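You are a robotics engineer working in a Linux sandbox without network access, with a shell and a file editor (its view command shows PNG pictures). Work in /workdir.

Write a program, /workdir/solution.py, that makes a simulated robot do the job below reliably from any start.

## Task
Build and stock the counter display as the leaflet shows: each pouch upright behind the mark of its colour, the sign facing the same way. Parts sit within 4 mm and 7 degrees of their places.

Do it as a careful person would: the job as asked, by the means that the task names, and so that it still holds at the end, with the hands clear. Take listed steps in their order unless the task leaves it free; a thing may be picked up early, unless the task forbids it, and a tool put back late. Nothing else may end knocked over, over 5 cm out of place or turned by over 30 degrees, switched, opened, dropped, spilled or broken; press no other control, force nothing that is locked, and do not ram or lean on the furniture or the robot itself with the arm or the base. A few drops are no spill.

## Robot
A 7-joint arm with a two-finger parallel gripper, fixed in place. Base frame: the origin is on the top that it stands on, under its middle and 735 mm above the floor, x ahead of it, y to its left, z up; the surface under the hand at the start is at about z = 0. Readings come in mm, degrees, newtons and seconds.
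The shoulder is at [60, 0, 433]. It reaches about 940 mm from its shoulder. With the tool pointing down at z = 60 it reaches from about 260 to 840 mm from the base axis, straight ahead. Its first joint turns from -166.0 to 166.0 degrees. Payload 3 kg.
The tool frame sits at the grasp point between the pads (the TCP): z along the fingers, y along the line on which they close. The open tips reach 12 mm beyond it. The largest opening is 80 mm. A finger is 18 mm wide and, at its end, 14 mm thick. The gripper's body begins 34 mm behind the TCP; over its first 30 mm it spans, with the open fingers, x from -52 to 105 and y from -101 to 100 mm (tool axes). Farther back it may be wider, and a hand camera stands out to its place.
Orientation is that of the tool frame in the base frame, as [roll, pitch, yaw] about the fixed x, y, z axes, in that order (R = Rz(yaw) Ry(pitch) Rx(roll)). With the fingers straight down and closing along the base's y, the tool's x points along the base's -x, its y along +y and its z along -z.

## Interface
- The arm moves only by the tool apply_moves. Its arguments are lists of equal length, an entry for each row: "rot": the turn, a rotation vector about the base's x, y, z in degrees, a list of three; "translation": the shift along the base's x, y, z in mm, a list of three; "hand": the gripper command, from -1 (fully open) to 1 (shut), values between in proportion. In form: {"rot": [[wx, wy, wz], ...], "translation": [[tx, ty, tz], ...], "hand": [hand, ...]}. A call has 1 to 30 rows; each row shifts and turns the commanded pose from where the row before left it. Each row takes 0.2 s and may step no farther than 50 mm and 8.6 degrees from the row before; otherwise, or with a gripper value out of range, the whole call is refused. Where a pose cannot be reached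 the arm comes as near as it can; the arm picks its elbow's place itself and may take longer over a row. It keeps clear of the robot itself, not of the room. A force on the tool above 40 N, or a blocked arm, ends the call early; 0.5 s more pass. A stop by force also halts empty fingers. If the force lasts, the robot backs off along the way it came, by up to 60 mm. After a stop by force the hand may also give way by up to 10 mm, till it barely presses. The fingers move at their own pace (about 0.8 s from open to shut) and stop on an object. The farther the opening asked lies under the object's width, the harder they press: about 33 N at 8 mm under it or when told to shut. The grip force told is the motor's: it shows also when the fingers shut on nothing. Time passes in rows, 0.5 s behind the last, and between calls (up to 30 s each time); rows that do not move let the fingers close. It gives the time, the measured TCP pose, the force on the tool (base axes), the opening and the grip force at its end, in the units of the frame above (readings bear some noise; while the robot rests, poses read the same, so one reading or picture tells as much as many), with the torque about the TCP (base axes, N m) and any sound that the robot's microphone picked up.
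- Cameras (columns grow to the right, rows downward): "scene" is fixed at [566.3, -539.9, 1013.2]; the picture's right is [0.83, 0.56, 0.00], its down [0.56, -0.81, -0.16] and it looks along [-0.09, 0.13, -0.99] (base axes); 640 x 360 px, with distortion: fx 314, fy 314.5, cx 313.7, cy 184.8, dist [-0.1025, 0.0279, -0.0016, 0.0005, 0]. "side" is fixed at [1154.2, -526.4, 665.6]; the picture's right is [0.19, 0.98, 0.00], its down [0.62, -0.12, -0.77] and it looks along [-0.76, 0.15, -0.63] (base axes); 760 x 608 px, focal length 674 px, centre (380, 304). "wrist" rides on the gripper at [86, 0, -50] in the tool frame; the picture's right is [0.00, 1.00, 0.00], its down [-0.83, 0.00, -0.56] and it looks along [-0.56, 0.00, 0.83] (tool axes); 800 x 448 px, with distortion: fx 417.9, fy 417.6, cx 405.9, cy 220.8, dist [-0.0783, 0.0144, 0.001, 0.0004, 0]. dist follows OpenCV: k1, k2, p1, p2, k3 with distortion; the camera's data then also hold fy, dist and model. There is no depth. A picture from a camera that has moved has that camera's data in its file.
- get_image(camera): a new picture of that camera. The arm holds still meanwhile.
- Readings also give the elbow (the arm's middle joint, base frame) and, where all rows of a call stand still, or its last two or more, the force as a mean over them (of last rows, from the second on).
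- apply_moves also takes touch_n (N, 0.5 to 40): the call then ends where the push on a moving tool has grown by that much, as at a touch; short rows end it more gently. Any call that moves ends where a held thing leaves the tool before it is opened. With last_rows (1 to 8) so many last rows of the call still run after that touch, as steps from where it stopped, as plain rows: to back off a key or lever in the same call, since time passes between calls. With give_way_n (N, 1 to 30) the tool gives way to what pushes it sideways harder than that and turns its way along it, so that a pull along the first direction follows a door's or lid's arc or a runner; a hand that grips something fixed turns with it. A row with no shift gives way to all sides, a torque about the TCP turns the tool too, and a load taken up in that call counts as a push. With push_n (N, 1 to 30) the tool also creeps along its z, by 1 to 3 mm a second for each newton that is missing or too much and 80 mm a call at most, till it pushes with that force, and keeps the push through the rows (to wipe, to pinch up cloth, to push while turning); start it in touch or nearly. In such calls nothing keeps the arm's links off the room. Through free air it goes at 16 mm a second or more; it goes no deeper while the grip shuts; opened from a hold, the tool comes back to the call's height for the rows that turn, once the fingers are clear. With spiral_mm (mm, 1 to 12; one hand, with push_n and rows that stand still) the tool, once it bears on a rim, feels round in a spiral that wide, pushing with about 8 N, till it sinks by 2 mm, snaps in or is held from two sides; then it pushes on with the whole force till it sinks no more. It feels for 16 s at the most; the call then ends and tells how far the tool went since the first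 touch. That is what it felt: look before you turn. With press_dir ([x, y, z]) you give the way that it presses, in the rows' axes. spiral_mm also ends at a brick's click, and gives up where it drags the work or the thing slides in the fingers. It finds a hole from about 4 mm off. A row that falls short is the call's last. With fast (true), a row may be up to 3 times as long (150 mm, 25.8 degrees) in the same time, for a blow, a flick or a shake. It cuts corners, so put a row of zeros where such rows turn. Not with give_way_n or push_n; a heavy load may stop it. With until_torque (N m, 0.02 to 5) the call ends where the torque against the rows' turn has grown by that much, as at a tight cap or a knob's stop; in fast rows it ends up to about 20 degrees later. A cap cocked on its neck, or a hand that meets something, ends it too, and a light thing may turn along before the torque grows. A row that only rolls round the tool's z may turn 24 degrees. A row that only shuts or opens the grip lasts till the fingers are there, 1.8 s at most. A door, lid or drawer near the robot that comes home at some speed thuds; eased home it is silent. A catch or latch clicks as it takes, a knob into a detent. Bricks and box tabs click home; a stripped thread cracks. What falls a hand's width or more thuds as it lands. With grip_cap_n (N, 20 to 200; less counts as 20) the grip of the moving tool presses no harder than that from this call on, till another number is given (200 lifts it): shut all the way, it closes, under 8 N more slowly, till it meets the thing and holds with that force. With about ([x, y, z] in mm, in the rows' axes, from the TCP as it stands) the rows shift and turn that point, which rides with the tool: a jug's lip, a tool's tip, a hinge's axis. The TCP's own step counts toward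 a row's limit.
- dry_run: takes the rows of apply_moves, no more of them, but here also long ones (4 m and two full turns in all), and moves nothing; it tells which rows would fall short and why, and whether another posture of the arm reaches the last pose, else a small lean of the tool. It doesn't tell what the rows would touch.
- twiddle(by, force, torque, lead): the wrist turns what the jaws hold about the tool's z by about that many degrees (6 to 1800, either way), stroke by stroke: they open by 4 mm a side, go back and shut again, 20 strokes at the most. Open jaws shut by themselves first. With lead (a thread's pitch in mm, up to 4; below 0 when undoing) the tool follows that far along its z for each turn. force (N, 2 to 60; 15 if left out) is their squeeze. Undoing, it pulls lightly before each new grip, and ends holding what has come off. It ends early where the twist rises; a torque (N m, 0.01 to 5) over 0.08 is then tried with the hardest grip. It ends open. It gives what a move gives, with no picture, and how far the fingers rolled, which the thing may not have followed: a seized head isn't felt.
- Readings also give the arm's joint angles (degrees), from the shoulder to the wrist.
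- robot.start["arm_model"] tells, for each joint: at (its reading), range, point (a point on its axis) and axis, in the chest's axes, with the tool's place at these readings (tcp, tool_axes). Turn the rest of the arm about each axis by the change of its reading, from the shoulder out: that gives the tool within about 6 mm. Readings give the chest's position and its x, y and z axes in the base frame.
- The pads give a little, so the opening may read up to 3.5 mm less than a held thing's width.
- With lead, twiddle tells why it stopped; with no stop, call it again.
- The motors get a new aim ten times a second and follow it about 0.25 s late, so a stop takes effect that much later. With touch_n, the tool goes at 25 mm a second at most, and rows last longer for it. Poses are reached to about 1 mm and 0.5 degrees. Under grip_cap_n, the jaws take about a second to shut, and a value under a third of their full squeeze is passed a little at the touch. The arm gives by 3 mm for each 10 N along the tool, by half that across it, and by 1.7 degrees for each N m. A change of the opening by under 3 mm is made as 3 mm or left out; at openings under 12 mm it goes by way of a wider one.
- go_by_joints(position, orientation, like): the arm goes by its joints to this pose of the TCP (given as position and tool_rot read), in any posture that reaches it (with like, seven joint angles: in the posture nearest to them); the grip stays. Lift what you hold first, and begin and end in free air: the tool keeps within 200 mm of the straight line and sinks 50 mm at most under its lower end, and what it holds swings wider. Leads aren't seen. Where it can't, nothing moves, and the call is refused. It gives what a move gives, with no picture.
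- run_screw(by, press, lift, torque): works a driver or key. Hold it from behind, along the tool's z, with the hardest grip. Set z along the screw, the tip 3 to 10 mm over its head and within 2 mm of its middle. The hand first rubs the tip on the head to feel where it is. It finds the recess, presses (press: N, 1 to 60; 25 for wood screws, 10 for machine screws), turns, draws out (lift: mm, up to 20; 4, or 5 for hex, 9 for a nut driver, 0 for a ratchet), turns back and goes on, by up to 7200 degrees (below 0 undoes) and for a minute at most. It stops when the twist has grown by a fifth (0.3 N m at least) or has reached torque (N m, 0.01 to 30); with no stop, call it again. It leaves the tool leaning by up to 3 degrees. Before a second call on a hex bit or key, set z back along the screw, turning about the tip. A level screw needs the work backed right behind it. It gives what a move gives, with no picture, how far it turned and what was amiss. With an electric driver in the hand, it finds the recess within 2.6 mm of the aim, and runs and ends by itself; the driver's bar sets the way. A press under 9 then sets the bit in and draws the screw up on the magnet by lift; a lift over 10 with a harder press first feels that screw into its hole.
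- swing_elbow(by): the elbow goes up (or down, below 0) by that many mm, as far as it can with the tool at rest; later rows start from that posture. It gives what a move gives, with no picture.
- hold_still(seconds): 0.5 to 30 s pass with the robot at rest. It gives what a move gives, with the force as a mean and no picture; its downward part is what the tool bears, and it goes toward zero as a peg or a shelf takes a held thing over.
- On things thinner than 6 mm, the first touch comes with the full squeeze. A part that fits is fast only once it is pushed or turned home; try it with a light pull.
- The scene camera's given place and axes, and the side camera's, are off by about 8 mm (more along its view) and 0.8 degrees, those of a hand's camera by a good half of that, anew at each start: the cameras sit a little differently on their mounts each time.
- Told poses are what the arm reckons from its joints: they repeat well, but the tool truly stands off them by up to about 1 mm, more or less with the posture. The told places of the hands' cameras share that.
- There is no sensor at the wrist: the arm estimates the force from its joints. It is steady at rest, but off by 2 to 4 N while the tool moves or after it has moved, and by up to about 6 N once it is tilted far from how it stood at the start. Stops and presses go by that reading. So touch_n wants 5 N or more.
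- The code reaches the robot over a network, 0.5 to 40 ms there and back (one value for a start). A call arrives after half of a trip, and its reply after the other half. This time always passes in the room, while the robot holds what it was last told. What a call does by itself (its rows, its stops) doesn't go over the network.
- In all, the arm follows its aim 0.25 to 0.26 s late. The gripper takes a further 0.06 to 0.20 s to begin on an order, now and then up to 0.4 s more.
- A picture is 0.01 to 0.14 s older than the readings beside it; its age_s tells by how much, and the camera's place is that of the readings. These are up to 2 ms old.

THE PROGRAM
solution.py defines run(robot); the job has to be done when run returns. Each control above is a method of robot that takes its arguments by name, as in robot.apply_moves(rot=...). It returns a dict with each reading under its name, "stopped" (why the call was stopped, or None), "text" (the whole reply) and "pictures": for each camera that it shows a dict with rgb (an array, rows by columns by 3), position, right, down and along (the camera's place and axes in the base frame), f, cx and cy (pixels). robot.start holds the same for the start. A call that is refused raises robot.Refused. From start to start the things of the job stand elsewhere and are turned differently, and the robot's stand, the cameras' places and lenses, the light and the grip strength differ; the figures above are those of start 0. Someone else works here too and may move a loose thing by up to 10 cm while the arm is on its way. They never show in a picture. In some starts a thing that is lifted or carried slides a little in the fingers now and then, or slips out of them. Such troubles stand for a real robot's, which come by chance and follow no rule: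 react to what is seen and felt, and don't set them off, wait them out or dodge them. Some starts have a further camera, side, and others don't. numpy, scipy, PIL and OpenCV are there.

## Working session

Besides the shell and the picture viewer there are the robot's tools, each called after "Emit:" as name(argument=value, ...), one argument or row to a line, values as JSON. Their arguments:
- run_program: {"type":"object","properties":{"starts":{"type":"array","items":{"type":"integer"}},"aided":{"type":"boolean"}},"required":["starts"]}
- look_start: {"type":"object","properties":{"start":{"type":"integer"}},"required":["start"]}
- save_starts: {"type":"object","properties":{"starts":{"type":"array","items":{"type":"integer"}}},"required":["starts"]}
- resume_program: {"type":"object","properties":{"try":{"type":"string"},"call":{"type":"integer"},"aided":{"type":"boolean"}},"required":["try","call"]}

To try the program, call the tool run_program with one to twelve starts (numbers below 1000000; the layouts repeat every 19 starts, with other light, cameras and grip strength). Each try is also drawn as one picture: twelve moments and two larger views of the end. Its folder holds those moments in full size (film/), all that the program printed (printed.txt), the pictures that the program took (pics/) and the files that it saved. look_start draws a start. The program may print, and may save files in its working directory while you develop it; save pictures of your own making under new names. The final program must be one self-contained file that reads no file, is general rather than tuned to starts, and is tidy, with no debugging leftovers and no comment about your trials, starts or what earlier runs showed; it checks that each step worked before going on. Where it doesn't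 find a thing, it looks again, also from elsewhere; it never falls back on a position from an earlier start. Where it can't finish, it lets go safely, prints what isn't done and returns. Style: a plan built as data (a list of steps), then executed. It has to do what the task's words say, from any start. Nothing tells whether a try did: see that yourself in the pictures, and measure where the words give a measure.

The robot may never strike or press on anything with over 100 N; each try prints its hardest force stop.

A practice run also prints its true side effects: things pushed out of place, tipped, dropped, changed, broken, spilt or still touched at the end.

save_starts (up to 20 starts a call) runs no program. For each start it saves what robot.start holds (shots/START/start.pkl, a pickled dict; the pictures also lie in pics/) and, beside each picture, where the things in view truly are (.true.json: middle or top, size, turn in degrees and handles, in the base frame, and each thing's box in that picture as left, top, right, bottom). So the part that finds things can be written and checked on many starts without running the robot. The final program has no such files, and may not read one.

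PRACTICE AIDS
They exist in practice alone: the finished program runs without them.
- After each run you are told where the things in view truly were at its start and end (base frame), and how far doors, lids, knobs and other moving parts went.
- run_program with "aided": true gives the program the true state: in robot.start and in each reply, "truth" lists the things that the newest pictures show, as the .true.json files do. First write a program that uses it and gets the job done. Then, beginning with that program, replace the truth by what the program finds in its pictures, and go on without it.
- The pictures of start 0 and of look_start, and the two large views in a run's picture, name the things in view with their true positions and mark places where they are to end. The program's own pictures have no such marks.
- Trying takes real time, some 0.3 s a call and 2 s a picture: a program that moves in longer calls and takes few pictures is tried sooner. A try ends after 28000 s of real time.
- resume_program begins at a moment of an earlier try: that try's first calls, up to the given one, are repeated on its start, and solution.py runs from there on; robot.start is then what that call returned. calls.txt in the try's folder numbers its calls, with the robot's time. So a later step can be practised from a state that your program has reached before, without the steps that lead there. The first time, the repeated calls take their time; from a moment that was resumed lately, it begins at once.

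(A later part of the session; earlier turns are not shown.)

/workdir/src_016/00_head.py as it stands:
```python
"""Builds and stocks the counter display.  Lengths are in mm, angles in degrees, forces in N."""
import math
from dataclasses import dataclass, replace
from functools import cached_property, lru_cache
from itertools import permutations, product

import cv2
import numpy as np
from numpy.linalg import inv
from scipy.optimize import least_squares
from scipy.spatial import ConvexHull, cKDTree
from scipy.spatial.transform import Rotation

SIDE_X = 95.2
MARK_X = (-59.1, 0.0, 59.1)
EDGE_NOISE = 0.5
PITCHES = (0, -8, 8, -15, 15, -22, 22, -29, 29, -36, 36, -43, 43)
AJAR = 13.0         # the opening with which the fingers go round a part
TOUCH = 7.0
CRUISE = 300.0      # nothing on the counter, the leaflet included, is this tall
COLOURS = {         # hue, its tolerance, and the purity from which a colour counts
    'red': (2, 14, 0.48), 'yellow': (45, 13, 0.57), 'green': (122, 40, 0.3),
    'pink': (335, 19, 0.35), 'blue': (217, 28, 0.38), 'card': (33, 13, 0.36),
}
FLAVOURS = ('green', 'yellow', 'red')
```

```bash
cd /workdir; cat src/00_head.py src/10_geometry.py src/25_kinds.py src/30_arm.py
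```

```text
"""Builds and stocks the counter display.  Lengths are in mm, angles in degrees, forces in N."""
import math
from collections import Counter, defaultdict
from dataclasses import dataclass, replace
from functools import cached_property, lru_cache
from itertools import islice, permutations, product

import cv2
import numpy as np
from numpy.linalg import inv
from scipy.optimize import least_squares
from scipy.spatial import ConvexHull, cKDTree
from scipy.spatial.transform import Rotation

SIDE_X = 95.2
MARK_X = (-59.1, 0.0, 59.1)
EDGE_NOISE = 0.5
PITCHES = (0, -8, 8, -15, 15, -22, 22, -29, 29, -36, 36, -43, 43)
LEANS = (0, 5, -5, 10, -10)
TOUCH = 7.0
FLAT = 14.0         # the cost of laying a part down, after which it has to be stood up yet
CARRY = 205.0       # a part that is carried so high clears all but the leaflet and the sign
CRUISE = 300.0      # nothing on the counter, the leaflet included, is this tall
COLOURS = {         # hue, its tolerance, and the purity from which a colour counts
    'red': (2, 14, 0.48), 'yellow': (45, 13, 0.57), 'green': (122, 40, 0.3),
    'pink': (335, 19, 0.35), 'blue': (217, 28, 0.38),
}
TINTS = {           # log(red / green) and log(green / blue) over those of the counter, and their tolerances
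    'counter': (0, 0, 0.06, 0.085), 'paper': (-0.12, -0.15, 0.08, 0.09), 'card': (0.07, 0.25, 0.11, 0.17),
}
FLAVOURS = ('green', 'yellow', 'red')


# ---------------------------------------------------------------- geometry

def unit(vector):
    return np.asarray(vector, float) / np.linalg.norm(vector)


def wrap(angle):
    return (angle + 180) % 360 - 180


def pose(turn, place):
    result = np.eye(4)
    result[:3, :3], result[:3, 3] = turn, place
    return result


def shift(x=0.0, y=0.0, z=0.0):
    return pose(np.eye(3), (x, y, z))


def spin(x=0.0, y=0.0, z=0.0):
    """A turn by a rotation vector in degrees."""
    return pose(Rotation.from_rotvec((x, y, z), degrees=True).as_matrix(), 0)


def nudge(change):
    """The pose for a shift and a rotation vector, or the poses for rows of them."""
    change = np.asarray(change, float)
    result = np.tile(np.eye(4), change.shape[:-1] + (1, 1))
    result[..., :3, :3] = Rotation.from_rotvec(change[..., 3:], degrees=True).as_matrix()
    result[..., :3, 3] = change[..., :3]
    return result


def nudges(axis, amounts):
    """Poses for shifts along an axis (0 to 2) or turns about it (3 to 5)."""
    return nudge(np.outer(amounts, np.eye(6)[axis]))


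def difference(origin, other):
    """The shift and the turn that lead from one pose to another, in the first one's axes."""
    step = inv(origin) @ other
    return np.r_[step[:3, 3], Rotation.from_matrix(step[:3, :3]).as_rotvec(degrees=True)]


def apply(transform, points):
    offset = transform[:3, 3] if transform.ndim == 2 else transform[:, None, :3, 3]
    return np.asarray(points, float) @ transform[..., :3, :3].swapaxes(-1, -2) + offset


def yaw_of(transform):
    return np.degrees(np.arctan2(transform[1, 0], transform[0, 0]))


def levelled(place, height):
    return shift(*place[:2, 3], height) @ spin(z=yaw_of(place))


def hand_turn(heading, pitch=0.0):
    """Fingers down and the hand camera looking toward heading; pitch swings the fingertips that way."""
    return spin(z=heading) @ spin(y=180 - pitch)


def tilt_of(place):
    return np.degrees(np.arccos(np.clip(place[..., 2, 2], -1, 1)))


def box(*axes):
    return np.array(list(product(*axes)), float)


def outline(corners):
    return [(corner, corners[(i + 1) % len(corners)]) for i, corner in enumerate(corners)]


class Shape:
    """Convex solids (for hiding and clearance) and the edges that show in pictures.

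    The edges of a labelled shape run counterclockwise round patches of vivid colour.
    """

    def __init__(self, solids, edges=(), labelled=False, spacing=5):
        self.labelled = labelled
        hulls = [ConvexHull(corners) for corners in solids]
        faces = [np.unique(hull.equations.round(6), axis=0) for hull in hulls]
        self.faces = np.array([np.resize(face, (max(map(len, faces)), 4)) for face in faces])
        self.corners = np.vstack(solids)
        self.hull = self.corners[ConvexHull(self.corners).vertices]
        self.middle = (self.corners.min(0) + self.corners.max(0)) / 2
        self.half = self.corners.max(0) - self.middle
        self.radius = np.linalg.norm(self.corners - self.middle, axis=1).max()
        skin = []
        for hull in hulls:
            for a, b, c in hull.points[hull.simplices]:
                count = int(max(np.linalg.norm(b - a), np.linalg.norm(c - a)) / 0.6 / spacing) + 1
                u, v = np.array([(i, j) for i in range(count + 1) for j in range(count + 1 - i)]).T / count
                skin.append(a + np.outer(u, b - a) + np.outer(v, c - a))
        skin = np.vstack([self.corners] + skin)
        self.skin = skin[np.unique((skin / spacing).round(), axis=0, return_index=True)[1]]
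        samples = []
        for number, (a, b) in enumerate(np.array(edges, float)):
            length = np.linalg.norm(b - a)
            count = max(2, int(length / 3.5))
            for share in (np.arange(count) + 1) / (count + 1):
                samples.append((*(a + share * (b - a)), *(b - a) / length, number))
        samples = np.array(samples).reshape(-1, 7)
        self.points, self.tangents, self.edge_numbers = samples[:, :3], samples[:, 3:6], samples[:, 6]

    def distance(self, points):
        """A lower bound of each point's distance from the shape, below 0 inside."""
        return (points @ self.faces[..., :3].transpose(0, 2, 1) + self.faces[:, None, :, 3]).max(2).min(0)

    def entry(self, eye, points, grown=0.0):
        """At what share of its length each line from the eye to a point enters the shape; inf if it doesn't."""
        near = (self.faces[..., :3] @ eye + self.faces[..., 3] - grown)[:, None]
        far = points @ self.faces[..., :3].transpose(0, 2, 1) + self.faces[:, None, :, 3] - grown
        with np.errstate(divide='ignore', invalid='ignore'):
            crossing = near / (near - far)
        enters = np.where(near > 0, np.where(far > 0, 2, crossing), 0).max(2)
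        leaves = np.where((far > 0) & (near <= 0), crossing, 1).min(2)
        return np.where(enters < leaves, enters, np.inf).min(0)


def extrusion(profile, thickness, axis):
    """An upright profile, drawn out along x (axis 0) or y (axis 1)."""
    def corner(u, z, side):
        return (side * thickness / 2, u, z) if axis == 0 else (u, side * thickness / 2, z)

    sides = outline(profile)
    cuts = sorted({u for u, _ in profile})
    solids = []
    for left, right in zip(cuts, cuts[1:]):
        spans = [sorted(side) for side in sides if min(side)[0] <= left and max(side)[0] >= right]
        solids.append([corner(u, np.interp(u, *zip(*span)), side)
                       for span in spans for u in (left, right) for side in (-1, 1)])
    edges = [(corner(*a, side), corner(*b, side)) for a, b in sides for side in (-1, 1) if math.dist(a, b) > 3]
    edges += [(corner(*a, -1), corner(*a, 1)) for a in profile]
    return Shape(solids, edges)


def side_shape():
    def notch(y, top):
        return [(y - 5.5, top), (y - 3.45, top - 2), (y - 3.45, top - 18),
                (y + 3.45, top - 18), (y + 3.45, top - 2), (y + 5.5, top)]

    notches = notch(-40, 56) + notch(-8, 96) + notch(24, 131.2) + notch(40, 168)
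    return extrusion([(-53, 0), (-53, 52.5), (-50, 56)] + notches + [(50, 168), (53, 165), (53, 0)], 6, 0)


def board_shape(height):
    """A rail or the sign: a board with two notches in its lower edge."""
    half = [(89.3, 0), (91.3, 2), (91.3, 18), (99.5, 18), (99.5, 2), (101.5, 0),
            (110, 0), (110, height - 3), (107, height)]
    return extrusion(half + [(-x, z) for x, z in half[::-1]], 6, 1)


def step_shape():
    return extrusion([(-18.8, 0), (-18.8, 48), (13.2, 48), (13.2, 61.8), (18.8, 61.8), (18.8, 0)], 180.6, 0)


def pouch_shape():
    """The film is clear, so only the two labels give edges."""
    body = box((-27.5, 27.5), (-10.5, 10.5), (0, 56))
    roof = np.vstack([box((-27.5, 27.5), (-10.5, 10.5), (56,)), box((-27.5, 27.5), (-0.4, 0.4), (80,))])
    fin = box((-27.5, 27.5), (-0.4, 0.4), (80, 92))
    end = [(22.3, 1, 81.3), (22.3, 4.9, 71.4), (22.3, 9.9, 61.5)]
    label = [(-22.3, 1, 81.3)] + end + [(-x, y, z) for x, y, z in end[:0:-1]]
    return Shape([body, roof, fin], outline(label) + outline(apply(spin(z=180), label)), labelled=True)


def base_shape():
    inner, outer, end, front, back, top = SIDE_X - 3.4, SIDE_X + 3.4, 53.5, -11.9, 27.9, 24
    solids = [box((-inner, inner), (-66, front), (0, top)), box((-inner, inner), (back, 66), (0, top)),
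              box((-inner, inner), (front - 1, back + 1), (0, 16))]
    edges = outline([(-118, -66, top), (118, -66, top), (118, 66, top), (-118, 66, top)])
    edges += [((-inner, y, z), (inner, y, z)) for y in (front, back) for z in (16, top)]
    for s in (-1, 1):
        solids += [box((s * outer, s * 118), (-66, 66), (0, top))]
        solids += [box((s * (inner - 1), s * (outer + 1)), (y * end, y * 66), (0, top)) for y in (-1, 1)]
        slot = [(inner, front), (inner, -end), (outer, -end), (outer, end), (inner, end), (inner, back)]
        edges += outline([(s * x, y, top) for x, y in slot])[:-1]
    for x in MARK_X:
        edges += outline([(x - 26, -63.6, 24.6), (x + 26, -63.6, 24.6), (x + 26, -46.6, 24.6), (x - 26, -46.6, 24.6)])
    return Shape(solids, edges)


def leaflet_shape(margin):
    sheet = np.array([(-210 - margin, 0, 0), (210 + margin, 0, 0), (210 + margin, 186, 265), (-210 - margin, 186, 265)])
    return Shape([np.vstack([sheet - (0, margin, 0), sheet + (0, 2 + margin, 0)])], outline(sheet), spacing=12)


@lru_cache(maxsize=None)
def finger_shape(opening):
    solids = []
    for s in (-1, 1):
        y = s * opening / 2
        solids += [box((-9, 9), (y, y + s * 14), (-8, 12)),
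                   np.vstack([box((-9, 9), (y, y + s * 15), (-6,)), box((-11, 11), (y, y + s * 27), (-24, -34))])]
    return Shape(solids)


def palm_shape():
    """The hand without its fingers: body, counter block, wrist, camera and the camera's stalk."""
    camera = apply(shift(86, 0, -50) @ spin(y=-34), box((-17, 17), (-17, 17), (-32, 0)))
    stalk = np.vstack([box((22,), (-7, 7), (-103, -87)), box((92,), (-7, 7), (-81, -65))])
    return Shape([box((-24, 24), (-101, 100), (-110, -34)), box((-52, -22), (-20, 20), (-95, -34)),
                  box((-50, 50), (-101, 50), (-260, -100)), camera, stalk])


# ---------------------------------------------------------------- the kit and the plan

@dataclass(frozen=True, eq=False)
class Kind:
    name: str
    shape: Shape
    patches: tuple = ()         # level cuts (x, y, half length, half width, z) in which its colour shows
    colourings: tuple = ()      # the colours that those patches may have
    floor: float = 6.0          # the height at which it stands at first
    sure: float = 0.68          # the share of its edges that proves it to be there
    holds: tuple = ()           # places (x, y) on its upper edge where it may be held, the best first
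    depth: float = 0.0          # how far under that edge the fingertips may go
    heading: float = 0.0        # of the hand, in the part's frame, for pads flat on its faces
    thickness: float = 5.5      # the opening when it is held there
    ajar: float = 13.0          # the opening with which the fingers go round it
    reversible: bool = False    # it may go in either way round
    hops: tuple = ()            # sideways offsets (x, y) to try when it won't go in
    slack: float = 10.0         # it counts as home if it stops no farther over its seat
    spans: tuple = ()           # where it may be pinched if it has fallen: (x, y, z, axis, width)
    stances: tuple = ()         # how it may be set down: (cost, turn about x, turn about y)

    @property
    def axes(self):
        """A pose in its middle, with x along it."""
        return shift(*self.shape.middle) @ spin(z=self.heading)

    def proved(self, fit, allowance=0.0):
        return fit.support > self.sure - allowance and fit.ends > 0.75 * self.sure - allowance / 2


def both_ways(*places, y=0):
    return ((0, y), *[(sign * x, y) for x in places for sign in (1, -1)])


def plain(*colours):
    return tuple((colour,) * 3 for colour in colours)


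def board_spans(height):
    return tuple((x, 0, height / 2, axis, width) for axis, width in ((2, height), (1, 6))
                 for x in (0, 35, -35, 70, -70))


NUDGES = ((0, 0), (0, 0), (2.5, 0.8), (-2.5, -0.8), (2.5, -0.8), (-2.5, 0.8), (5.5, 0), (-5.5, 0))
BOARD_STANCES = ((0, 0, 0), (3, 0, 90), (3, 0, -90), (FLAT, 90, 0), (FLAT, -90, 0))
BASE = Kind('base', base_shape(), tuple((x, -55, 25, 7, 24.6) for x in MARK_X), tuple(permutations(FLAVOURS)),
            floor=0.0)
SIDE = Kind('side', side_shape(), ((0, 0, 3, 51, 30), (0, 21, 3, 30, 75), (0, 40, 3, 12, 125)), plain('card'),
            holds=tuple((0, y) for y in (42, 34, 24, 12, 4)), depth=34, heading=90, slack=6,
            hops=2 * both_ways(0.3, 0.1, 0.6) + both_ways(1, 1.5),
            spans=((0, 42, 150, 1, 22), *[(0, y, z, 0, 6) for y, z in ((42, 140), (44, 85), (44, 10), (0, 10), (-44, 20), (2, 85))]),
            stances=((0, 0, 0), (3, -90, 0), (FLAT, 0, 90), (FLAT, 0, -90)))
STEP = Kind('step block', step_shape(), ((0, 0, 89, 17, 46), (0, 16, 89, 3, 60)), plain('blue'),
            holds=both_ways(12, 24, 32, 38, y=16), depth=12, slack=5,
            hops=((0, 0), (0, 0), (-0.1, 0), (0, 0.8), (-0.1, -0.8), (0, 1.5), (0, -1.5)),
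            spans=tuple((x, *span) for x in (0, 35, -35, 70, -70) for span in (
                (-10, 24, 2, 48), (16, 30.9, 2, 61.8), (0, 10, 1, 37.6), (0, 38, 1, 37.6))),
            stances=BOARD_STANCES)
RAIL = Kind('rail', board_shape(36), ((0, 0, 108, 3, 34), (0, 0, 108, 3, 24)), plain('pink'),
            holds=both_ways(8, 16, 24, 34), depth=24, reversible=True, hops=NUDGES,
            spans=board_spans(36), stances=BOARD_STANCES)
SIGN = Kind('sign', board_shape(68), ((0, 0, 108, 3, 66), (0, 0, 108, 3, 54)), plain('yellow'),
            holds=both_ways(8, 16, 24), depth=30, hops=NUDGES, spans=board_spans(68), stances=BOARD_STANCES)
POUCH = Kind('pouch', pouch_shape(), ((0, 0, 21, 3, 76), (0, 0, 21, 7, 64)), plain(*FLAVOURS), sure=0.38,
             holds=both_ways(6, 12), depth=11, thickness=1.1, ajar=9, reversible=True,
             hops=((0, 0), (0, 0), (0, 1.5), (0, -1.5), (2, 0), (-2, 0), (0, 2.5), (0, -2.5)),
             spans=((0, 0, 54, 0, 55), (0, 0, 44, 0, 55), (0, 0, 25, 0, 55), (0, 0, 46, 1, 21), (0, 0, 20, 1, 21)),
             stances=((0, 0, 0), (0.5, 8, 0), (0.5, -8, 0), (5, 0, 90), (5, 0, -90), (FLAT, 90, 0), (FLAT, -90, 0)))
LEAFLET = Kind('leaflet', leaflet_shape(9), floor=0.0)
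MARK = Kind('mark', Shape([box((-28, 28), (-66.5, -45), (0, 25))]))
PARTS = (SIGN, RAIL, SIDE, POUCH, STEP)
STANCES = (spin(), spin(y=90), spin(y=-90), spin(x=90), spin(x=-90), spin(x=180))


@dataclass(frozen=True)
class Step:
    name: str
    kind: Kind
    seat: tuple         # the middle of the part's foot, in the base's frame
    entry: float        # the height over the seat at which the part first comes between others
    mark: int = None    # the colour mark that a pouch stands behind
    berth: float = 0.0  # how far it keeps along x from its neighbour on the way in
    drop: int = 0       # it may be let go this far over its seat


def row_of_pouches(row, y, z, drop):
    return [Step(f'{row} {place} pouch', POUCH, (MARK_X[mark], y, z), 92, mark, 2 * (mark - 1), drop)
            for mark, place in ((1, 'middle'), (0, 'left'), (2, 'right'))]


PLAN = [
    Step('left side', SIDE, (-SIDE_X, 0, 10), 14),
    Step('right side', SIDE, (SIDE_X, 0, 10), 14),
    Step('step block', STEP, (0, 8, 16), 126),
    Step('front rail', RAIL, (0, -40, 30), 36),
    Step('middle rail', RAIL, (0, -8, 70), 36),
    Step('back rail', RAIL, (0, 24, 105.2), 36),
    *row_of_pouches('back', 8.3, 64, drop=0),
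    *row_of_pouches('front', -24.3, 24, drop=14),
    Step('sign', SIGN, (0, 40, 142), 36),
]


@dataclass(eq=False)
class Thing:
    kind: Kind
    pose: np.ndarray
    colours: tuple = None
    step: Step = None       # the step that has put it into the display
    seated: bool = None     # whether it sits there as it should; None till that is seen
    astray: bool = False    # it does not stand upright on its tray

    @property
    def shape(self):
        return self.kind.shape

    @property
    def middle(self):
        return apply(self.pose, self.shape.middle)

    def showing(self, colour):
        """What there is of a colour on it, as a list of things."""
        if self.kind is BASE and colour in FLAVOURS:
            return [Thing(MARK, self.pose @ shift(x=MARK_X[self.colours.index(colour)]))]
        return [self] * (self.kind is LEAFLET or colour == ('card' if self.kind is BASE else self.colours[0]))

    def depths_in(self, other):
        """How deep each point of its skin lies inside another thing."""
        return -other.shape.distance(apply(inv(other.pose) @ self.pose, self.shape.skin))

    def overlaps(self, other):
        return (self.depths_in(other) > -2).mean() > 0.08

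    def pierces(self, other):
        return other.kind is not LEAFLET and (self.depths_in(other) > 2.5).mean() > 0.04


# ---------------------------------------------------------------- the arm

class Trouble(Exception):
    """Something went otherwise than planned; the step is begun anew."""


class Kinematics:
    """The arm's chain, for choosing postures with the elbow up and the joints off their stops."""

    def __init__(self, start):
        model = start['arm_model']
        axes, origin = np.array(start['chest axes'], float).T, np.array(start['chest position'], float)
        self.at = np.array(model['at'], float)
        self.low, self.high = np.array(model['range'], float).T
        self.points = np.array(model['point']) @ axes.T + origin
        self.axes = np.array([unit(axes @ axis) for axis in model['axis']])
        self.tool = pose(axes @ np.array(model['tool_axes']).T, axes @ model['tcp'] + origin)
        self.shoulder = self.points[0]

    def bearing(self, places):
        away = np.asarray(places)[..., :2] - self.shoulder[:2]
        return np.degrees(np.arctan2(away[..., 1], away[..., 0]))

    def forward(self, joints):
        """Tool poses, and each joint's point and axis, for rows of joint angles."""
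        chain = np.tile(np.eye(4), (len(joints), 1, 1))
        points, axes = [], []
        for point, axis, angle in zip(self.points, self.axes, np.radians(joints - self.at).T):
            points.append(chain[:, :3, :3] @ point + chain[:, :3, 3])
            axes.append(chain[:, :3, :3] @ axis)
            twist = np.zeros((4, 4))
            twist[:3, :3], twist[:3, 3] = np.cross(np.eye(3), axis), np.cross(point, axis)
            chain = chain @ (np.eye(4) + np.multiply.outer(np.sin(angle), twist)
                             + np.multiply.outer(1 - np.cos(angle), twist @ twist))
        return chain @ self.tool, np.stack(points, 1), np.stack(axes, 1)

    def solve(self, poses, seeds=None):
        """Joint angles for each tool pose, and how strained each posture is (inf if out of reach)."""
        poses = np.asarray(poses)
        if seeds is not None:
            return self.descend(poses, np.array(seeds, float))
        bearing = self.bearing(poses[:, :3, 3])
        heading = np.degrees(np.arctan2(poses[:, 1, 1], poses[:, 0, 1])) - 90
        middle = (self.low[6] + self.high[6]) / 2
        seeds = np.tile([0., 25, 0, 115, 0, 40, 0], (len(poses), 1))
        seeds[:, 0], seeds[:, 6] = bearing, middle + wrap(bearing - heading - middle)
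        joints, strain = self.descend(poses, seeds.copy())
        hard = np.flatnonzero((strain > 5) & (joints[:, 3] > 100))
        for swing in (-30, 30) if len(hard) else ():
            other, other_strain = self.descend(poses[hard], seeds[hard] + [-swing, 0, swing, 0, 0, 0, 0])
            better = other_strain < strain[hard]
            joints[hard[better]], strain[hard[better]] = other[better], other_strain[better]
        return joints, strain

    def descend(self, poses, joints):
        upright = np.array([0, 0, 1, 0, 0, 0, 0])
        margin = np.array([12, 12, 12, 6, 12, 8, 14])
        for count in range(28):
            tools, points, axes = self.forward(joints)
            turn = Rotation.from_matrix(poses[:, :3, :3] @ tools[:, :3, :3].transpose(0, 2, 1)).as_rotvec()
            error = np.hstack([poses[:, :3, 3] - tools[:, :3, 3], 300 * turn])
            jacobian = np.radians(np.concatenate([np.cross(axes, tools[:, None, :3, 3] - points), 300 * axes], 2))
            over = joints - np.clip(joints, self.low + margin, self.high - margin)
            ease = 0.01 if count < 23 else 0.0
            damping = 0.02 + ease * (60 * (over != 0) + upright)
            normal = jacobian @ jacobian.transpose(0, 2, 1) + damping[:, :, None] * np.eye(7)
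            pull = (jacobian @ error[:, :, None])[:, :, 0] - ease * (60 * over + upright * joints)
            step = np.linalg.solve(normal, pull[:, :, None])[:, :, 0]
            joints += step * np.minimum(1, 20 / (np.abs(step).max(1, keepdims=True) + 1e-9))
        slack = np.minimum(joints - self.low, self.high - joints)
        out = np.radians(self.bearing(poses[:, :3, 3]))
        elbow = points[:, 3] - self.shoulder
        aside = np.abs(elbow[:, 1] * np.cos(out) - elbow[:, 0] * np.sin(out))
        behind = np.maximum(0, -elbow[:, 0] * np.cos(out) - elbow[:, 1] * np.sin(out))
        strain = (aside / 80) ** 2 + (behind / 70) ** 2 + (np.maximum(0, 55 - joints[:, 3]) / 10) ** 2
        strain += (np.maximum(0, np.abs(joints[:, 4]) - 55) / 30) ** 2
        strain += 6 * (np.maximum(0, 1 - slack / (2 * margin)) ** 2).sum(1)
        reached = (np.linalg.norm(error, axis=1) < 0.5) & (slack.min(1) > 1.5) & (joints[:, 3] > 32)
        natural = (aside < 160) & (behind < 130) & (np.abs(joints[:, 4]) < 115)
        return joints, np.where(reached & natural, strain, np.inf)


def between(start, end, share):
    turn = Rotation.from_matrix(end[:3, :3] @ start[:3, :3].T).as_rotvec() * share
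    return pose(Rotation.from_rotvec(turn).as_matrix() @ start[:3, :3], start[:3, 3] + share * (end - start)[:3, 3])


def gap(start, end):
    """The distance and the angle between two poses."""
    step = difference(start, end)
    return np.linalg.norm(step[:3]), np.linalg.norm(step[3:])


class Arm:
    """The robot's controls, with the commanded pose (aim) and the measured one (tool) kept up to date."""

    def __init__(self, robot):
        self.robot = robot
        self.kinematics = Kinematics(robot.start)
        self.note(robot.start)
        self.aim = self.tool
        self.asked_opening = min(self.opening, 80.0)
        self.told_mount = inv(self.tool) @ View(robot.start['pictures']['wrist']).told
        self.mount = np.eye(4)
        self.counter_tint = None

    def note(self, reading):
        self.reading = reading
        self.tool = pose(Rotation.from_euler('xyz', reading['tool_rot'], degrees=True).as_matrix(), reading['position'])
        self.joints = np.array(reading['joint angles'], float)
        self.opening = reading['opening']
        if reading['stopped']:
            self.aim = self.tool
        return reading['stopped']

    def arrival(self):
        """None if the tool has come to its aim."""
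        length, angle = gap(self.aim, self.tool)
        if length < 6 and angle < 4:
            return None
        self.aim = self.tool
        return 'the arm fell short'

    def glide(self, *goals, pace=30.0, **options):
        """Straight moves through the goals at pace mm a row.  Returns why they were stopped, or None."""
        rows = []
        for goal in goals:
            length, angle = gap(self.aim, goal)
            count = max(1, math.ceil(length / pace), math.ceil(angle / min(8.0, pace / 2)))
            turn = Rotation.from_matrix(goal[:3, :3] @ self.aim[:3, :3].T).as_rotvec(degrees=True)
            rows += [((turn / count).tolist(), ((goal - self.aim)[:3, 3] / count).tolist())] * count
            self.aim = goal
        for first in range(0, len(rows), 30):
            turns, shifts = map(list, zip(*rows[first:first + 30]))
            hand = [1 - self.asked_opening / 40] * len(turns)
            if self.note(self.robot.apply_moves(rot=turns, translation=shifts, hand=hand, **options)):
                return self.reading['stopped']
        return self.arrival()

    def swing(self, goal, joints, splits=2):
        """A move by joints to a chosen posture, in parts if need be.  Returns why it was stopped, or None."""
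        angles = Rotation.from_matrix(goal[:3, :3]).as_euler('xyz', degrees=True)
        try:
            reading = self.robot.go_by_joints(position=goal[:3, 3].tolist(), orientation=angles.tolist(),
                                              like=joints.tolist())
        except self.robot.Refused as refusal:
            halfway = (self.joints + joints) / 2
            via = self.kinematics.forward(halfway[None])[0][0]
            via[2, 3] = max(via[2, 3], min(self.aim[2, 3], goal[2, 3]))
            if not splits:
                return str(refusal)
            return self.swing(via, halfway, splits - 1) or self.swing(goal, joints, splits - 1)
        self.aim = goal
        return self.note(reading) or self.arrival()

    def trim(self, goal, lead=(0, 0, 0), within=0.5):
        """Brings a point in the tool's frame to its place at the goal; the joints stick too much for a finer turn."""
        for _ in range(4):
            miss = apply(goal, lead) - apply(self.tool, lead)
            if gap(self.tool, goal)[1] > 0.6:
                stopped = self.glide(goal @ inv(self.tool) @ self.aim)
            elif np.linalg.norm(miss * (1, 1, 0.6)) > within:
                stopped = self.glide(shift(*0.8 * miss) @ self.aim)
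            else:
                return
            if stopped:
                return

    def grip(self, opening):
        self.asked_opening = float(opening)
        return self.glide(self.aim)

    def rest(self, seconds=0.5):
        self.note(self.robot.hold_still(seconds=seconds))

    def look(self):
        """A picture from the hand camera, taken at rest."""
        self.rest()
        view = View(self.robot.get_image(camera='wrist')['pictures']['wrist'])
        view.eye = view.told @ self.mount
        view.tool, view.opening, view.counter_tint = self.tool, self.opening, self.counter_tint
        return view

    def overview(self):
        return View(self.robot.get_image(camera='scene')['pictures']['scene'])
```

```bash
cd /workdir; cat src/40_planner.py
```

```text
# ---------------------------------------------------------------- grasps and paths

PALM = palm_shape()
STAND = Shape([box((-225, 155), (-135, 225), (70, 102)), box((-70, 135), (-80, 80), (100, 520))])


def cloud_of(things):
    """Points all over the things and the robot's own stand."""
    return np.vstack([STAND.skin[STAND.skin[:, 0] > -80]] + [apply(thing.pose, thing.shape.skin) for thing in things])


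def clearance(shape, place, cloud, enough):
    """The least distance of a shape from the cloud and the counter, up to enough."""
    low, high = shape.corners.min(0) - enough, shape.corners.max(0) + enough
    corners = apply(place, box(*zip(low, high)))
    cloud = cloud[((cloud > corners.min(0)) & (cloud < corners.max(0))).all(1)]
    local = apply(inv(place), cloud)
    local = local[((local > low) & (local < high)).all(1)]
    return min(enough, apply(place, shape.corners)[:, 2].min(), shape.distance(local).min(initial=enough))


def cramp(room):
    """The cost of having little clearance."""
    return max(0, 4.5 - room) / 2 + 4 * max(0, 2 - room)


class Hand:
    """The room taken by the hand, with its fingers at some opening, and by the thing that it holds."""

    def __init__(self, opening, load=None, grip=None):
        self.solids = [(PALM, np.eye(4)), (finger_shape(round(opening)), np.eye(4))]
        if load is not None:
            self.solids.append((load.shape, inv(grip)))

    def room(self, tool, cloud, enough=12.0):
        return min(clearance(shape, tool @ place, cloud, enough) for shape, place in self.solids)

    def corners(self, tool):
        return np.concatenate([apply(tool @ place, shape.corners) for shape, place in self.solids], -2)

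    def lowest(self, tool):
        return self.corners(tool)[..., 2].min(-1)

    def keeps_to(self, tool, target):
        """Whether the hand stays over its work: low down only close to it."""
        corners = self.corners(tool)
        aside = np.linalg.norm(corners[:, :2] - target[:2], axis=1)
        return (aside < np.where(corners[:, 2] > CRUISE - 15, 330, 150 + 0.3 * corners[:, 2])).all()


@dataclass
class Grasp:
    grip: np.ndarray            # the tool in the part's frame, once it is held
    width: float                # the opening then
    ajar: float                 # the opening with which the fingers go round the part
    depth: float                # how far the fingertips go past it
    way: np.ndarray             # the direction from which the hand comes, in the part's frame
    lean: float = 0.0           # how the pads lean against the part as they shut
    cost: float = 0.0
    spare: float = 0.0          # by how much the fingers may stop short
    seat: np.ndarray = None     # the part in the base's frame as it is let go; None if it is to be set down first

    def pick(self, place, back=0.0):
        return place @ shift(*back * self.way) @ self.grip @ spin(x=self.lean)


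@lru_cache(maxsize=None)
def grasps_of(kind):
    """The ways to hold a part by its upper edge, with the pads well on it and the palm clear of it; the best first."""
    pad = np.array([(x, 0, z) for x in np.linspace(-8, 8, 5) for z in np.linspace(-7, 11.5, 12)])
    skin, grasps = kind.shape.skin, []
    for (rank, hold), flip, pitch in product(enumerate(kind.holds), (0, 180), PITCHES):
        column = apply(shift(*hold) @ spin(z=kind.heading), box((-5, 5), (0,), np.arange(30, 170, 0.5)))
        top = column[kind.shape.distance(column) < 0.01, 2].max()
        turn = hand_turn(kind.heading + flip, pitch)
        tip = apply(turn, box((-9, 9), (0,), (12,)))[:, 2].min()
        for lift in np.arange(0, kind.depth - 3.5, 3.5):
            grip = shift(*hold, top - kind.depth + lift - tip) @ turn
            covered = (kind.shape.distance(apply(grip, pad)) < 0.01).mean()
            if covered > 0.2 and PALM.distance(apply(inv(grip), skin)).min() > 4:
                cost = (pitch / 17) ** 2 + 0.08 * rank + 4 * (1 - covered) + 0.06 * lift + 8 * (covered < 0.33)
                cost += 0.1 * abs(hold[0]) * (kind is POUCH)
                grasps += [Grasp(grip, kind.thickness, kind.ajar, kind.depth, np.array([0, 0, 1.0]), lean,
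                                 cost + abs(lean) * (0.6 if kind is POUCH else 1.2)) for lean in LEANS]
    return sorted(grasps, key=lambda grasp: grasp.cost)


def laid(kind, place):
    """A part turned about its middle till its steepest axis is plumb."""
    axis = place[:3, np.abs(place[2, :3]).argmax()]
    turn = np.degrees(np.cross(axis, (0, 0, np.sign(axis[2]))))
    middle = shift(*apply(place, kind.shape.middle))
    return middle @ spin(*turn) @ inv(middle) @ place


def rests(kind, grips):
    """For each stance, the part's pose over the origin and, for each grip, the cost of setting it down so."""
    for cost, x, y in kind.stances:
        corners = apply(spin(x, y), kind.shape.hull)
        rest = shift(*-apply(spin(x, y), kind.shape.middle)[:2], -corners[:, 2].min()) @ spin(x, y)
        rest = shift(z=12 * (cost == FLAT)) @ rest
        tools = rest @ grips
        pitch, low = 180 - tilt_of(tools), apply(tools, PALM.hull)[..., 2].min(1)
        yield rest, np.where((pitch < 95) & (low > 7) & (Hand(60).lowest(tools) > 4),
                             cost + (pitch / 55) ** 2 + np.maximum(0, 25 - low) / 8, np.inf)


def pinches_of(thing):
    """The ways to take a fallen part with the fingertips so that it can be set down better; the best first."""
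    kind = thing.kind
    span, angle, flip, lean, aside, deep = box(range(len(kind.spans)), range(0, 360, 8), (0, 180), (0, 10, -10, 20, -20),
                                               (0, 5, -5), (0.5, 1.5, 3, 5, 8, 12)).T
    *centre, axis, width = np.array(kind.spans)[span.astype(int)].T
    frames = nudge(np.c_[np.transpose(centre), np.array([(0, 0, 90), (0, 0, 0), (90, 0, 0)])[axis.astype(int)]])
    skew = width * np.abs(np.sin(np.radians(lean)))
    grips = frames @ nudges(4, angle) @ nudges(5, flip) @ nudges(3, lean) @ nudges(0, aside) @ nudges(2, deep + skew / 2 - 12)
    pitch = 180 - tilt_of(thing.pose @ grips)
    chosen = np.flatnonzero((pitch < 50) & (deep + skew < 20) & ((width > 10) | (deep > 7) & (lean == 0)))
    chosen = chosen[Hand(0).lowest(thing.pose @ grips[chosen]) > 0.7]
    costs = (pitch / 28) ** 2 + (lean / 9) ** 2 + 0.08 * np.abs(aside) + 3 / (0.5 + deep)
    costs += (np.linalg.norm(np.transpose(centre) - kind.shape.middle, axis=1) / 90) ** 2
    costs = costs[chosen] + np.min([cost for _, cost in rests(kind, grips[chosen])], 0)
    for cost, i in sorted(zip(costs, chosen)):
        ajar, near = min(80, width[i] + 16), apply(inv(grips[i]), kind.shape.skin)
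        if np.isfinite(cost) and PALM.distance(near).min() > 4 and finger_shape(round(width[i] + 7)).distance(near).min() > 0:
            yield Grasp(grips[i], width[i], ajar, 16 + deep[i], -grips[i][:3, 2], cost=cost, spare=deep[i] + 1)


class Planner:
    def __init__(self, kinematics):
        self.kinematics = kinematics

    def strains(self, tools, withdrawn, cloud):
        """The arm's strain in going to and fro between poses; inf where the wrist comes too close to something."""
        joints, strain = self.kinematics.solve(tools)
        fit = np.flatnonzero(np.isfinite(strain))
        if len(fit):
            wrists = self.kinematics.forward(joints[fit])[1][:, 5]
            room = np.minimum(cKDTree(cloud).query(wrists)[0], wrists[:, 2])
            farther = self.kinematics.solve(np.asarray(withdrawn)[fit], joints[fit])[1]
            strain[fit] = np.where(room > 90, np.maximum(strain[fit], farther), np.inf)
        return strain

    @staticmethod
    def seatings(grasp, step, base, cloud, least):
        """The ways to set a part that is held so into its seat with the hand clear of the display."""
        hand = Hand(step.kind.ajar - 3.5)
        for turn in (0, 180) if step.kind.reversible else (0,):
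            seat = shift(*step.seat) @ spin(z=turn)
            room = hand.room(base @ shift(z=step.drop) @ seat @ grasp.grip, cloud)
            if room > least:
                drop = next(drop for drop in range(step.drop + 1) if drop == step.drop
                            or hand.room(base @ shift(z=drop) @ seat @ grasp.grip, cloud) > 1.5)
                yield replace(grasp, seat=shift(z=drop) @ seat, cost=grasp.cost + 0.1 * drop + cramp(room))

    def seatable(self, grasps, step, base, cloud, least=1.5):
        """Those of the grasps with which the arm can seat the part, with that in their costs."""
        grasps = [seating for grasp in grasps for seating in self.seatings(grasp, step, base, cloud, least)]
        seated = np.array([base @ grasp.seat @ grasp.grip for grasp in grasps])
        strains = self.strains(seated, shift(z=step.entry + 25) @ seated, cloud) if grasps else ()
        return [replace(grasp, cost=grasp.cost + strain) for grasp, strain in zip(grasps, strains) if np.isfinite(strain)]

    def cheapest(self, grasps, place, cloud, failed, finish=list):
        """The best grasp that the arm reaches with the hand clear, unlike those that failed, or None."""
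        grasps, best = iter(grasps), None
        for _ in range(40):
            batch = list(islice(grasps, 150))
            if not batch or best and batch[0].cost > best.cost - 1:
                break
            picks = [grasp.pick(place) for grasp in batch]
            costs = self.strains(picks, [grasp.pick(place, grasp.depth + 18) for grasp in batch], cloud)
            costs += [grasp.cost + sum(6 * (np.linalg.norm(gap(grip, grasp.grip)) < 16) for grip in failed) for grasp in batch]
            for i in np.argsort(costs):
                if costs[i] >= (best.cost - 0.5 if best else np.inf):
                    break
                grasp, hand = batch[i], Hand(batch[i].ajar)
                room = min(hand.room(picks[i], cloud), hand.room(grasp.pick(place, grasp.depth + 18), cloud))
                options = finish([replace(grasp, cost=costs[i] + cramp(room + 3 * (grasp.spare > 0)))]) if room > 0.5 else []
                best = min(options + [best] * bool(best), key=lambda option: option.cost, default=None)
        return best

    def choose(self, thing, step, base, others, failed=()):
        """The best grasp that serves to take a part and to seat it or, failing that, to stand it up; or None."""
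        cloud, grasps = cloud_of(others), grasps_of(thing.kind)
        if thing.astray:
            grasps = (replace(grasp, ajar=grasp.ajar + 7) for grasp in grasps
                      if tilt_of(grasp.pick(thing.pose)) > 85 and Hand(20).lowest(grasp.pick(thing.pose)) > 1)
        best = self.cheapest(grasps, thing.pose, cloud, failed, lambda batch: self.seatable(batch, step, base, cloud))
        return best or self.cheapest(pinches_of(thing), thing.pose, cloud, failed) if thing.astray else best

    def parkings(self, part, grip, opening, ground, cloud):
        """Poses on bare counter where the held part can be let go, with their costs, the cheapest first.

        ground holds points on the counter and how far each is from anything but bare counter.
        """
        points, free = ground
        cloud = np.vstack([cloud] + [points[free == 0] + (0, 0, z) for z in (6, 26)])
        spots = np.flatnonzero((free > 35) & ((points - points[0] + 1) % 30 < 2).all(1))
        crowding = np.maximum(0, 150 - cKDTree(cloud[cloud[:, 2] > 30]).query(points[spots] + (0, 0, 40))[0]) / 40
        crowding += np.maximum(0, 90 - free[spots]) / 20 + np.maximum(0, np.linalg.norm(points[spots], axis=1) - 640) / 40
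        spots, crowding = spots[np.argsort(crowding)[:150]], np.sort(crowding)[:150]
        stances = [(rest, cost[0]) for rest, cost in rests(part.kind, grip[None]) if np.isfinite(cost[0])]
        options = [(shift(*points[spot]) @ spin(z=yaw) @ rest, cost + extra) for rest, cost in stances
                   for spot, extra in zip(spots, crowding) for yaw in range(0, 360, 30)]
        if not options:
            return
        places, costs = map(np.array, zip(*options))
        costs += self.strains(places @ grip, places @ grip @ shift(z=-50), cloud)
        hand, cells = Hand(opening), cKDTree(points)
        for cost, i in sorted(zip(costs, range(len(costs)))):
            foot = apply(places[i], part.shape.skin) * (1, 1, 0)
            if np.isfinite(cost) and free[cells.query(foot)[1]].min() > 20 and all(
                    hand.room(places[i] @ grip @ shift(z=-back), cloud) > 6 for back in (0, 50)):
                yield places[i], cost

    def park(self, part, grip, opening, step, base, others, ground):
        """The pose in which to set the held part down so that it is easily taken anew, or None."""
        tried, best = [], (np.inf, None)
        for place, cost in self.parkings(part, grip, opening, ground, cloud_of(others)):
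            if len(tried) > (7 if best[1] is not None else 24) or cost > best[0] - 3:
                break
            if all(np.linalg.norm(np.multiply(gap(place, other), (1, 3))) > 120 for other in tried):
                tried.append(place)
                sequel = self.choose(replace(part, pose=place, astray=True), step, base, others)
                cost += 100 if sequel is None else sequel.cost + FLAT * (sequel.seat is None)
                best = min(best, (cost, place), key=lambda option: option[0])
        return best[1]

    def strokes(self, thing, way, cloud):
        """Two tool poses between which the shut fingers can press on a part and move it some way, or None."""
        skin, hand, options = apply(thing.pose, thing.shape.skin), Hand(0), []
        for share in (0.3, 0, 0.6):
            spot = thing.middle + share * unit(way) * ((skin - thing.middle) @ unit(way)).max()
            under = skin[np.linalg.norm((skin - spot)[:, :2], axis=1) < 9]
            options += [(abs(pitch) / 15 + 2 * abs(share - 0.3), shift(*spot[:2], under[:, 2].max()) @ hand_turn(heading, pitch) @ shift(z=-12))
                        for heading in range(0, 360, 20) for pitch in (0, 15, -15, 30, -30) if len(under) > 6]
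        starts = np.array([start for _, start in options])
        costs = self.strains(starts, shift(*way) @ starts, cloud) + [cost for cost, _ in options]
        for i in np.argsort(costs)[:np.isfinite(costs).sum()]:
            path = [shift(*share * way) @ starts[i] for share in (0, 0.33, 0.67, 1)] + [shift(z=40) @ starts[i]]
            if all(hand.room(tool, cloud) > 2 for tool in path):
                return starts[i], shift(*way) @ starts[i]
        return None

    def drag(self, thing, step, base, others, ground):
        """How to draw a part that can't be taken over the counter to where it can, or None."""
        (points, free), cloud, tries = ground, cloud_of(others), 0

        def wedged(way):
            return max(replace(thing, pose=shift(*way) @ thing.pose).depths_in(other).max() for other in others)

        flat = laid(thing.kind, thing.pose)
        flat = shift(z=-apply(flat, thing.shape.hull)[:, 2].min()) @ flat
        ways = np.array([apply(spin(z=angle), (length, 0, 0)) for length in (35, 60, 90, 125) for angle in range(0, 360, 20)])
        margins = free[cKDTree(points).query(thing.middle * (1, 1, 0) + ways)[1]]
        limit = max(-2, wedged((0, 0, 0)) + 1.5)
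        for way, margin in sorted(zip(ways, margins), key=lambda option: np.linalg.norm(option[0]) - min(option[1], 70)):
            if margin > 15 and tries < 14 and all(wedged(share * way) < limit for share in (0.15, 0.4, 0.7, 1)):
                tries += 1
                stroke = self.strokes(thing, way, cloud)
                if stroke and self.choose(replace(thing, pose=shift(*way) @ flat), step, base, others):
                    return stroke
        return None

    def climb(self, tool, joints, hand, cloud, height):
        """Poses and postures from a pose upward till all that the hand bears is over a height."""
        path = [(tool, joints)]
        changes = list(product((0, 25, -25), (0, 7, -7)))
        while hand.lowest(tool) < height - 1 and len(path) < 14:
            rise = min(45, height - hand.lowest(tool) + 3)
            outward = spin(z=self.kinematics.bearing(tool[:3, 3]))
            options = [shift(*tool[:3, 3]) @ outward @ shift(x=out, z=rise) @ spin(y=lean) @ outward.T
                       @ pose(tool[:3, :3], 0) for out, lean in changes]
            postures, strain = self.kinematics.solve(options, [joints] * len(options))
            costs = np.minimum(strain, 1e3) + [abs(out) / 40 + abs(lean) / 9 for out, lean in changes]
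            best = next(i for i in np.argsort(costs)
                        if i == 0 or min(hand.room(between(tool, options[i], share), cloud) for share in (0.5, 1)) > 8)
            tool, joints = options[best], postures[best]
            path.append((tool, joints))
        return path

    def arch(self, start, goal, hand, cloud, least):
        """The way up from one pose and posture and down to another, so high that a swing between them is clear."""
        for height in np.arange(least, CRUISE + 100, 32):
            up, down = (self.climb(*end, hand, cloud, height) for end in (start, goal))
            tools = self.kinematics.forward(np.linspace(up[-1][1], down[-1][1], 16))[0]
            if all(hand.room(tool, cloud, 25) >= 25 for tool in tools):
                break
        return up, down[::-1]

    def straight(self, start, goal, joints, hand, cloud):
        """Whether a short straight move keeps the arm at ease and the hand clear."""
        length, angle = gap(start, goal)
        if length > 260 or angle > 50:
            return False
        path = [between(start, goal, share) for share in np.linspace(0, 1, 3 + int(length / 20 + angle / 8))]
        strain = self.kinematics.solve(path, [joints] * len(path))[1]
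        rooms = [hand.room(tool, cloud, 20) for tool in path]
        return np.isfinite(strain[1:]).all() and min(rooms) > min(rooms[0], rooms[-1]) - 1

    def vantages(self, target, distance, headings, camera, hand, cloud, count, over):
        """Tool poses over a height that show a point from far apart; the first headings are preferred.

        camera is the pose, in the tool's frame, whose z runs through where the point is to be in the picture.
        """
        tools, costs = [], []
        for (rank, heading), pitch, stretch in product(enumerate(headings), (-8, -20, 4, 16, -32, 28), (1, 1.2, 1.45)):
            turn = hand_turn(heading, pitch)
            tools.append(shift(*target - apply(turn @ camera, (0, 0, distance * stretch))) @ turn)
            costs.append(0.1 * rank + ((pitch + 8) / 20) ** 2 + 6 * (stretch - 1))
        tools = np.array(tools)
        costs = costs + self.kinematics.solve(tools)[1]
        sights = (tools @ camera)[:, :3, 2]
        chosen = []
        while len(chosen) < count and np.isfinite(costs.min()):
            best = costs.argmin()
            costs[best] = np.inf
            tool = tools[best]
            if hand.lowest(tool) > over and hand.keeps_to(tool, target) and hand.room(tool, cloud, 30) >= 30:
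                chosen.append(tool)
                costs += 6 * np.exp(-(np.linalg.norm(sights - sights[best], axis=1) / 0.45) ** 2)
        return chosen
```

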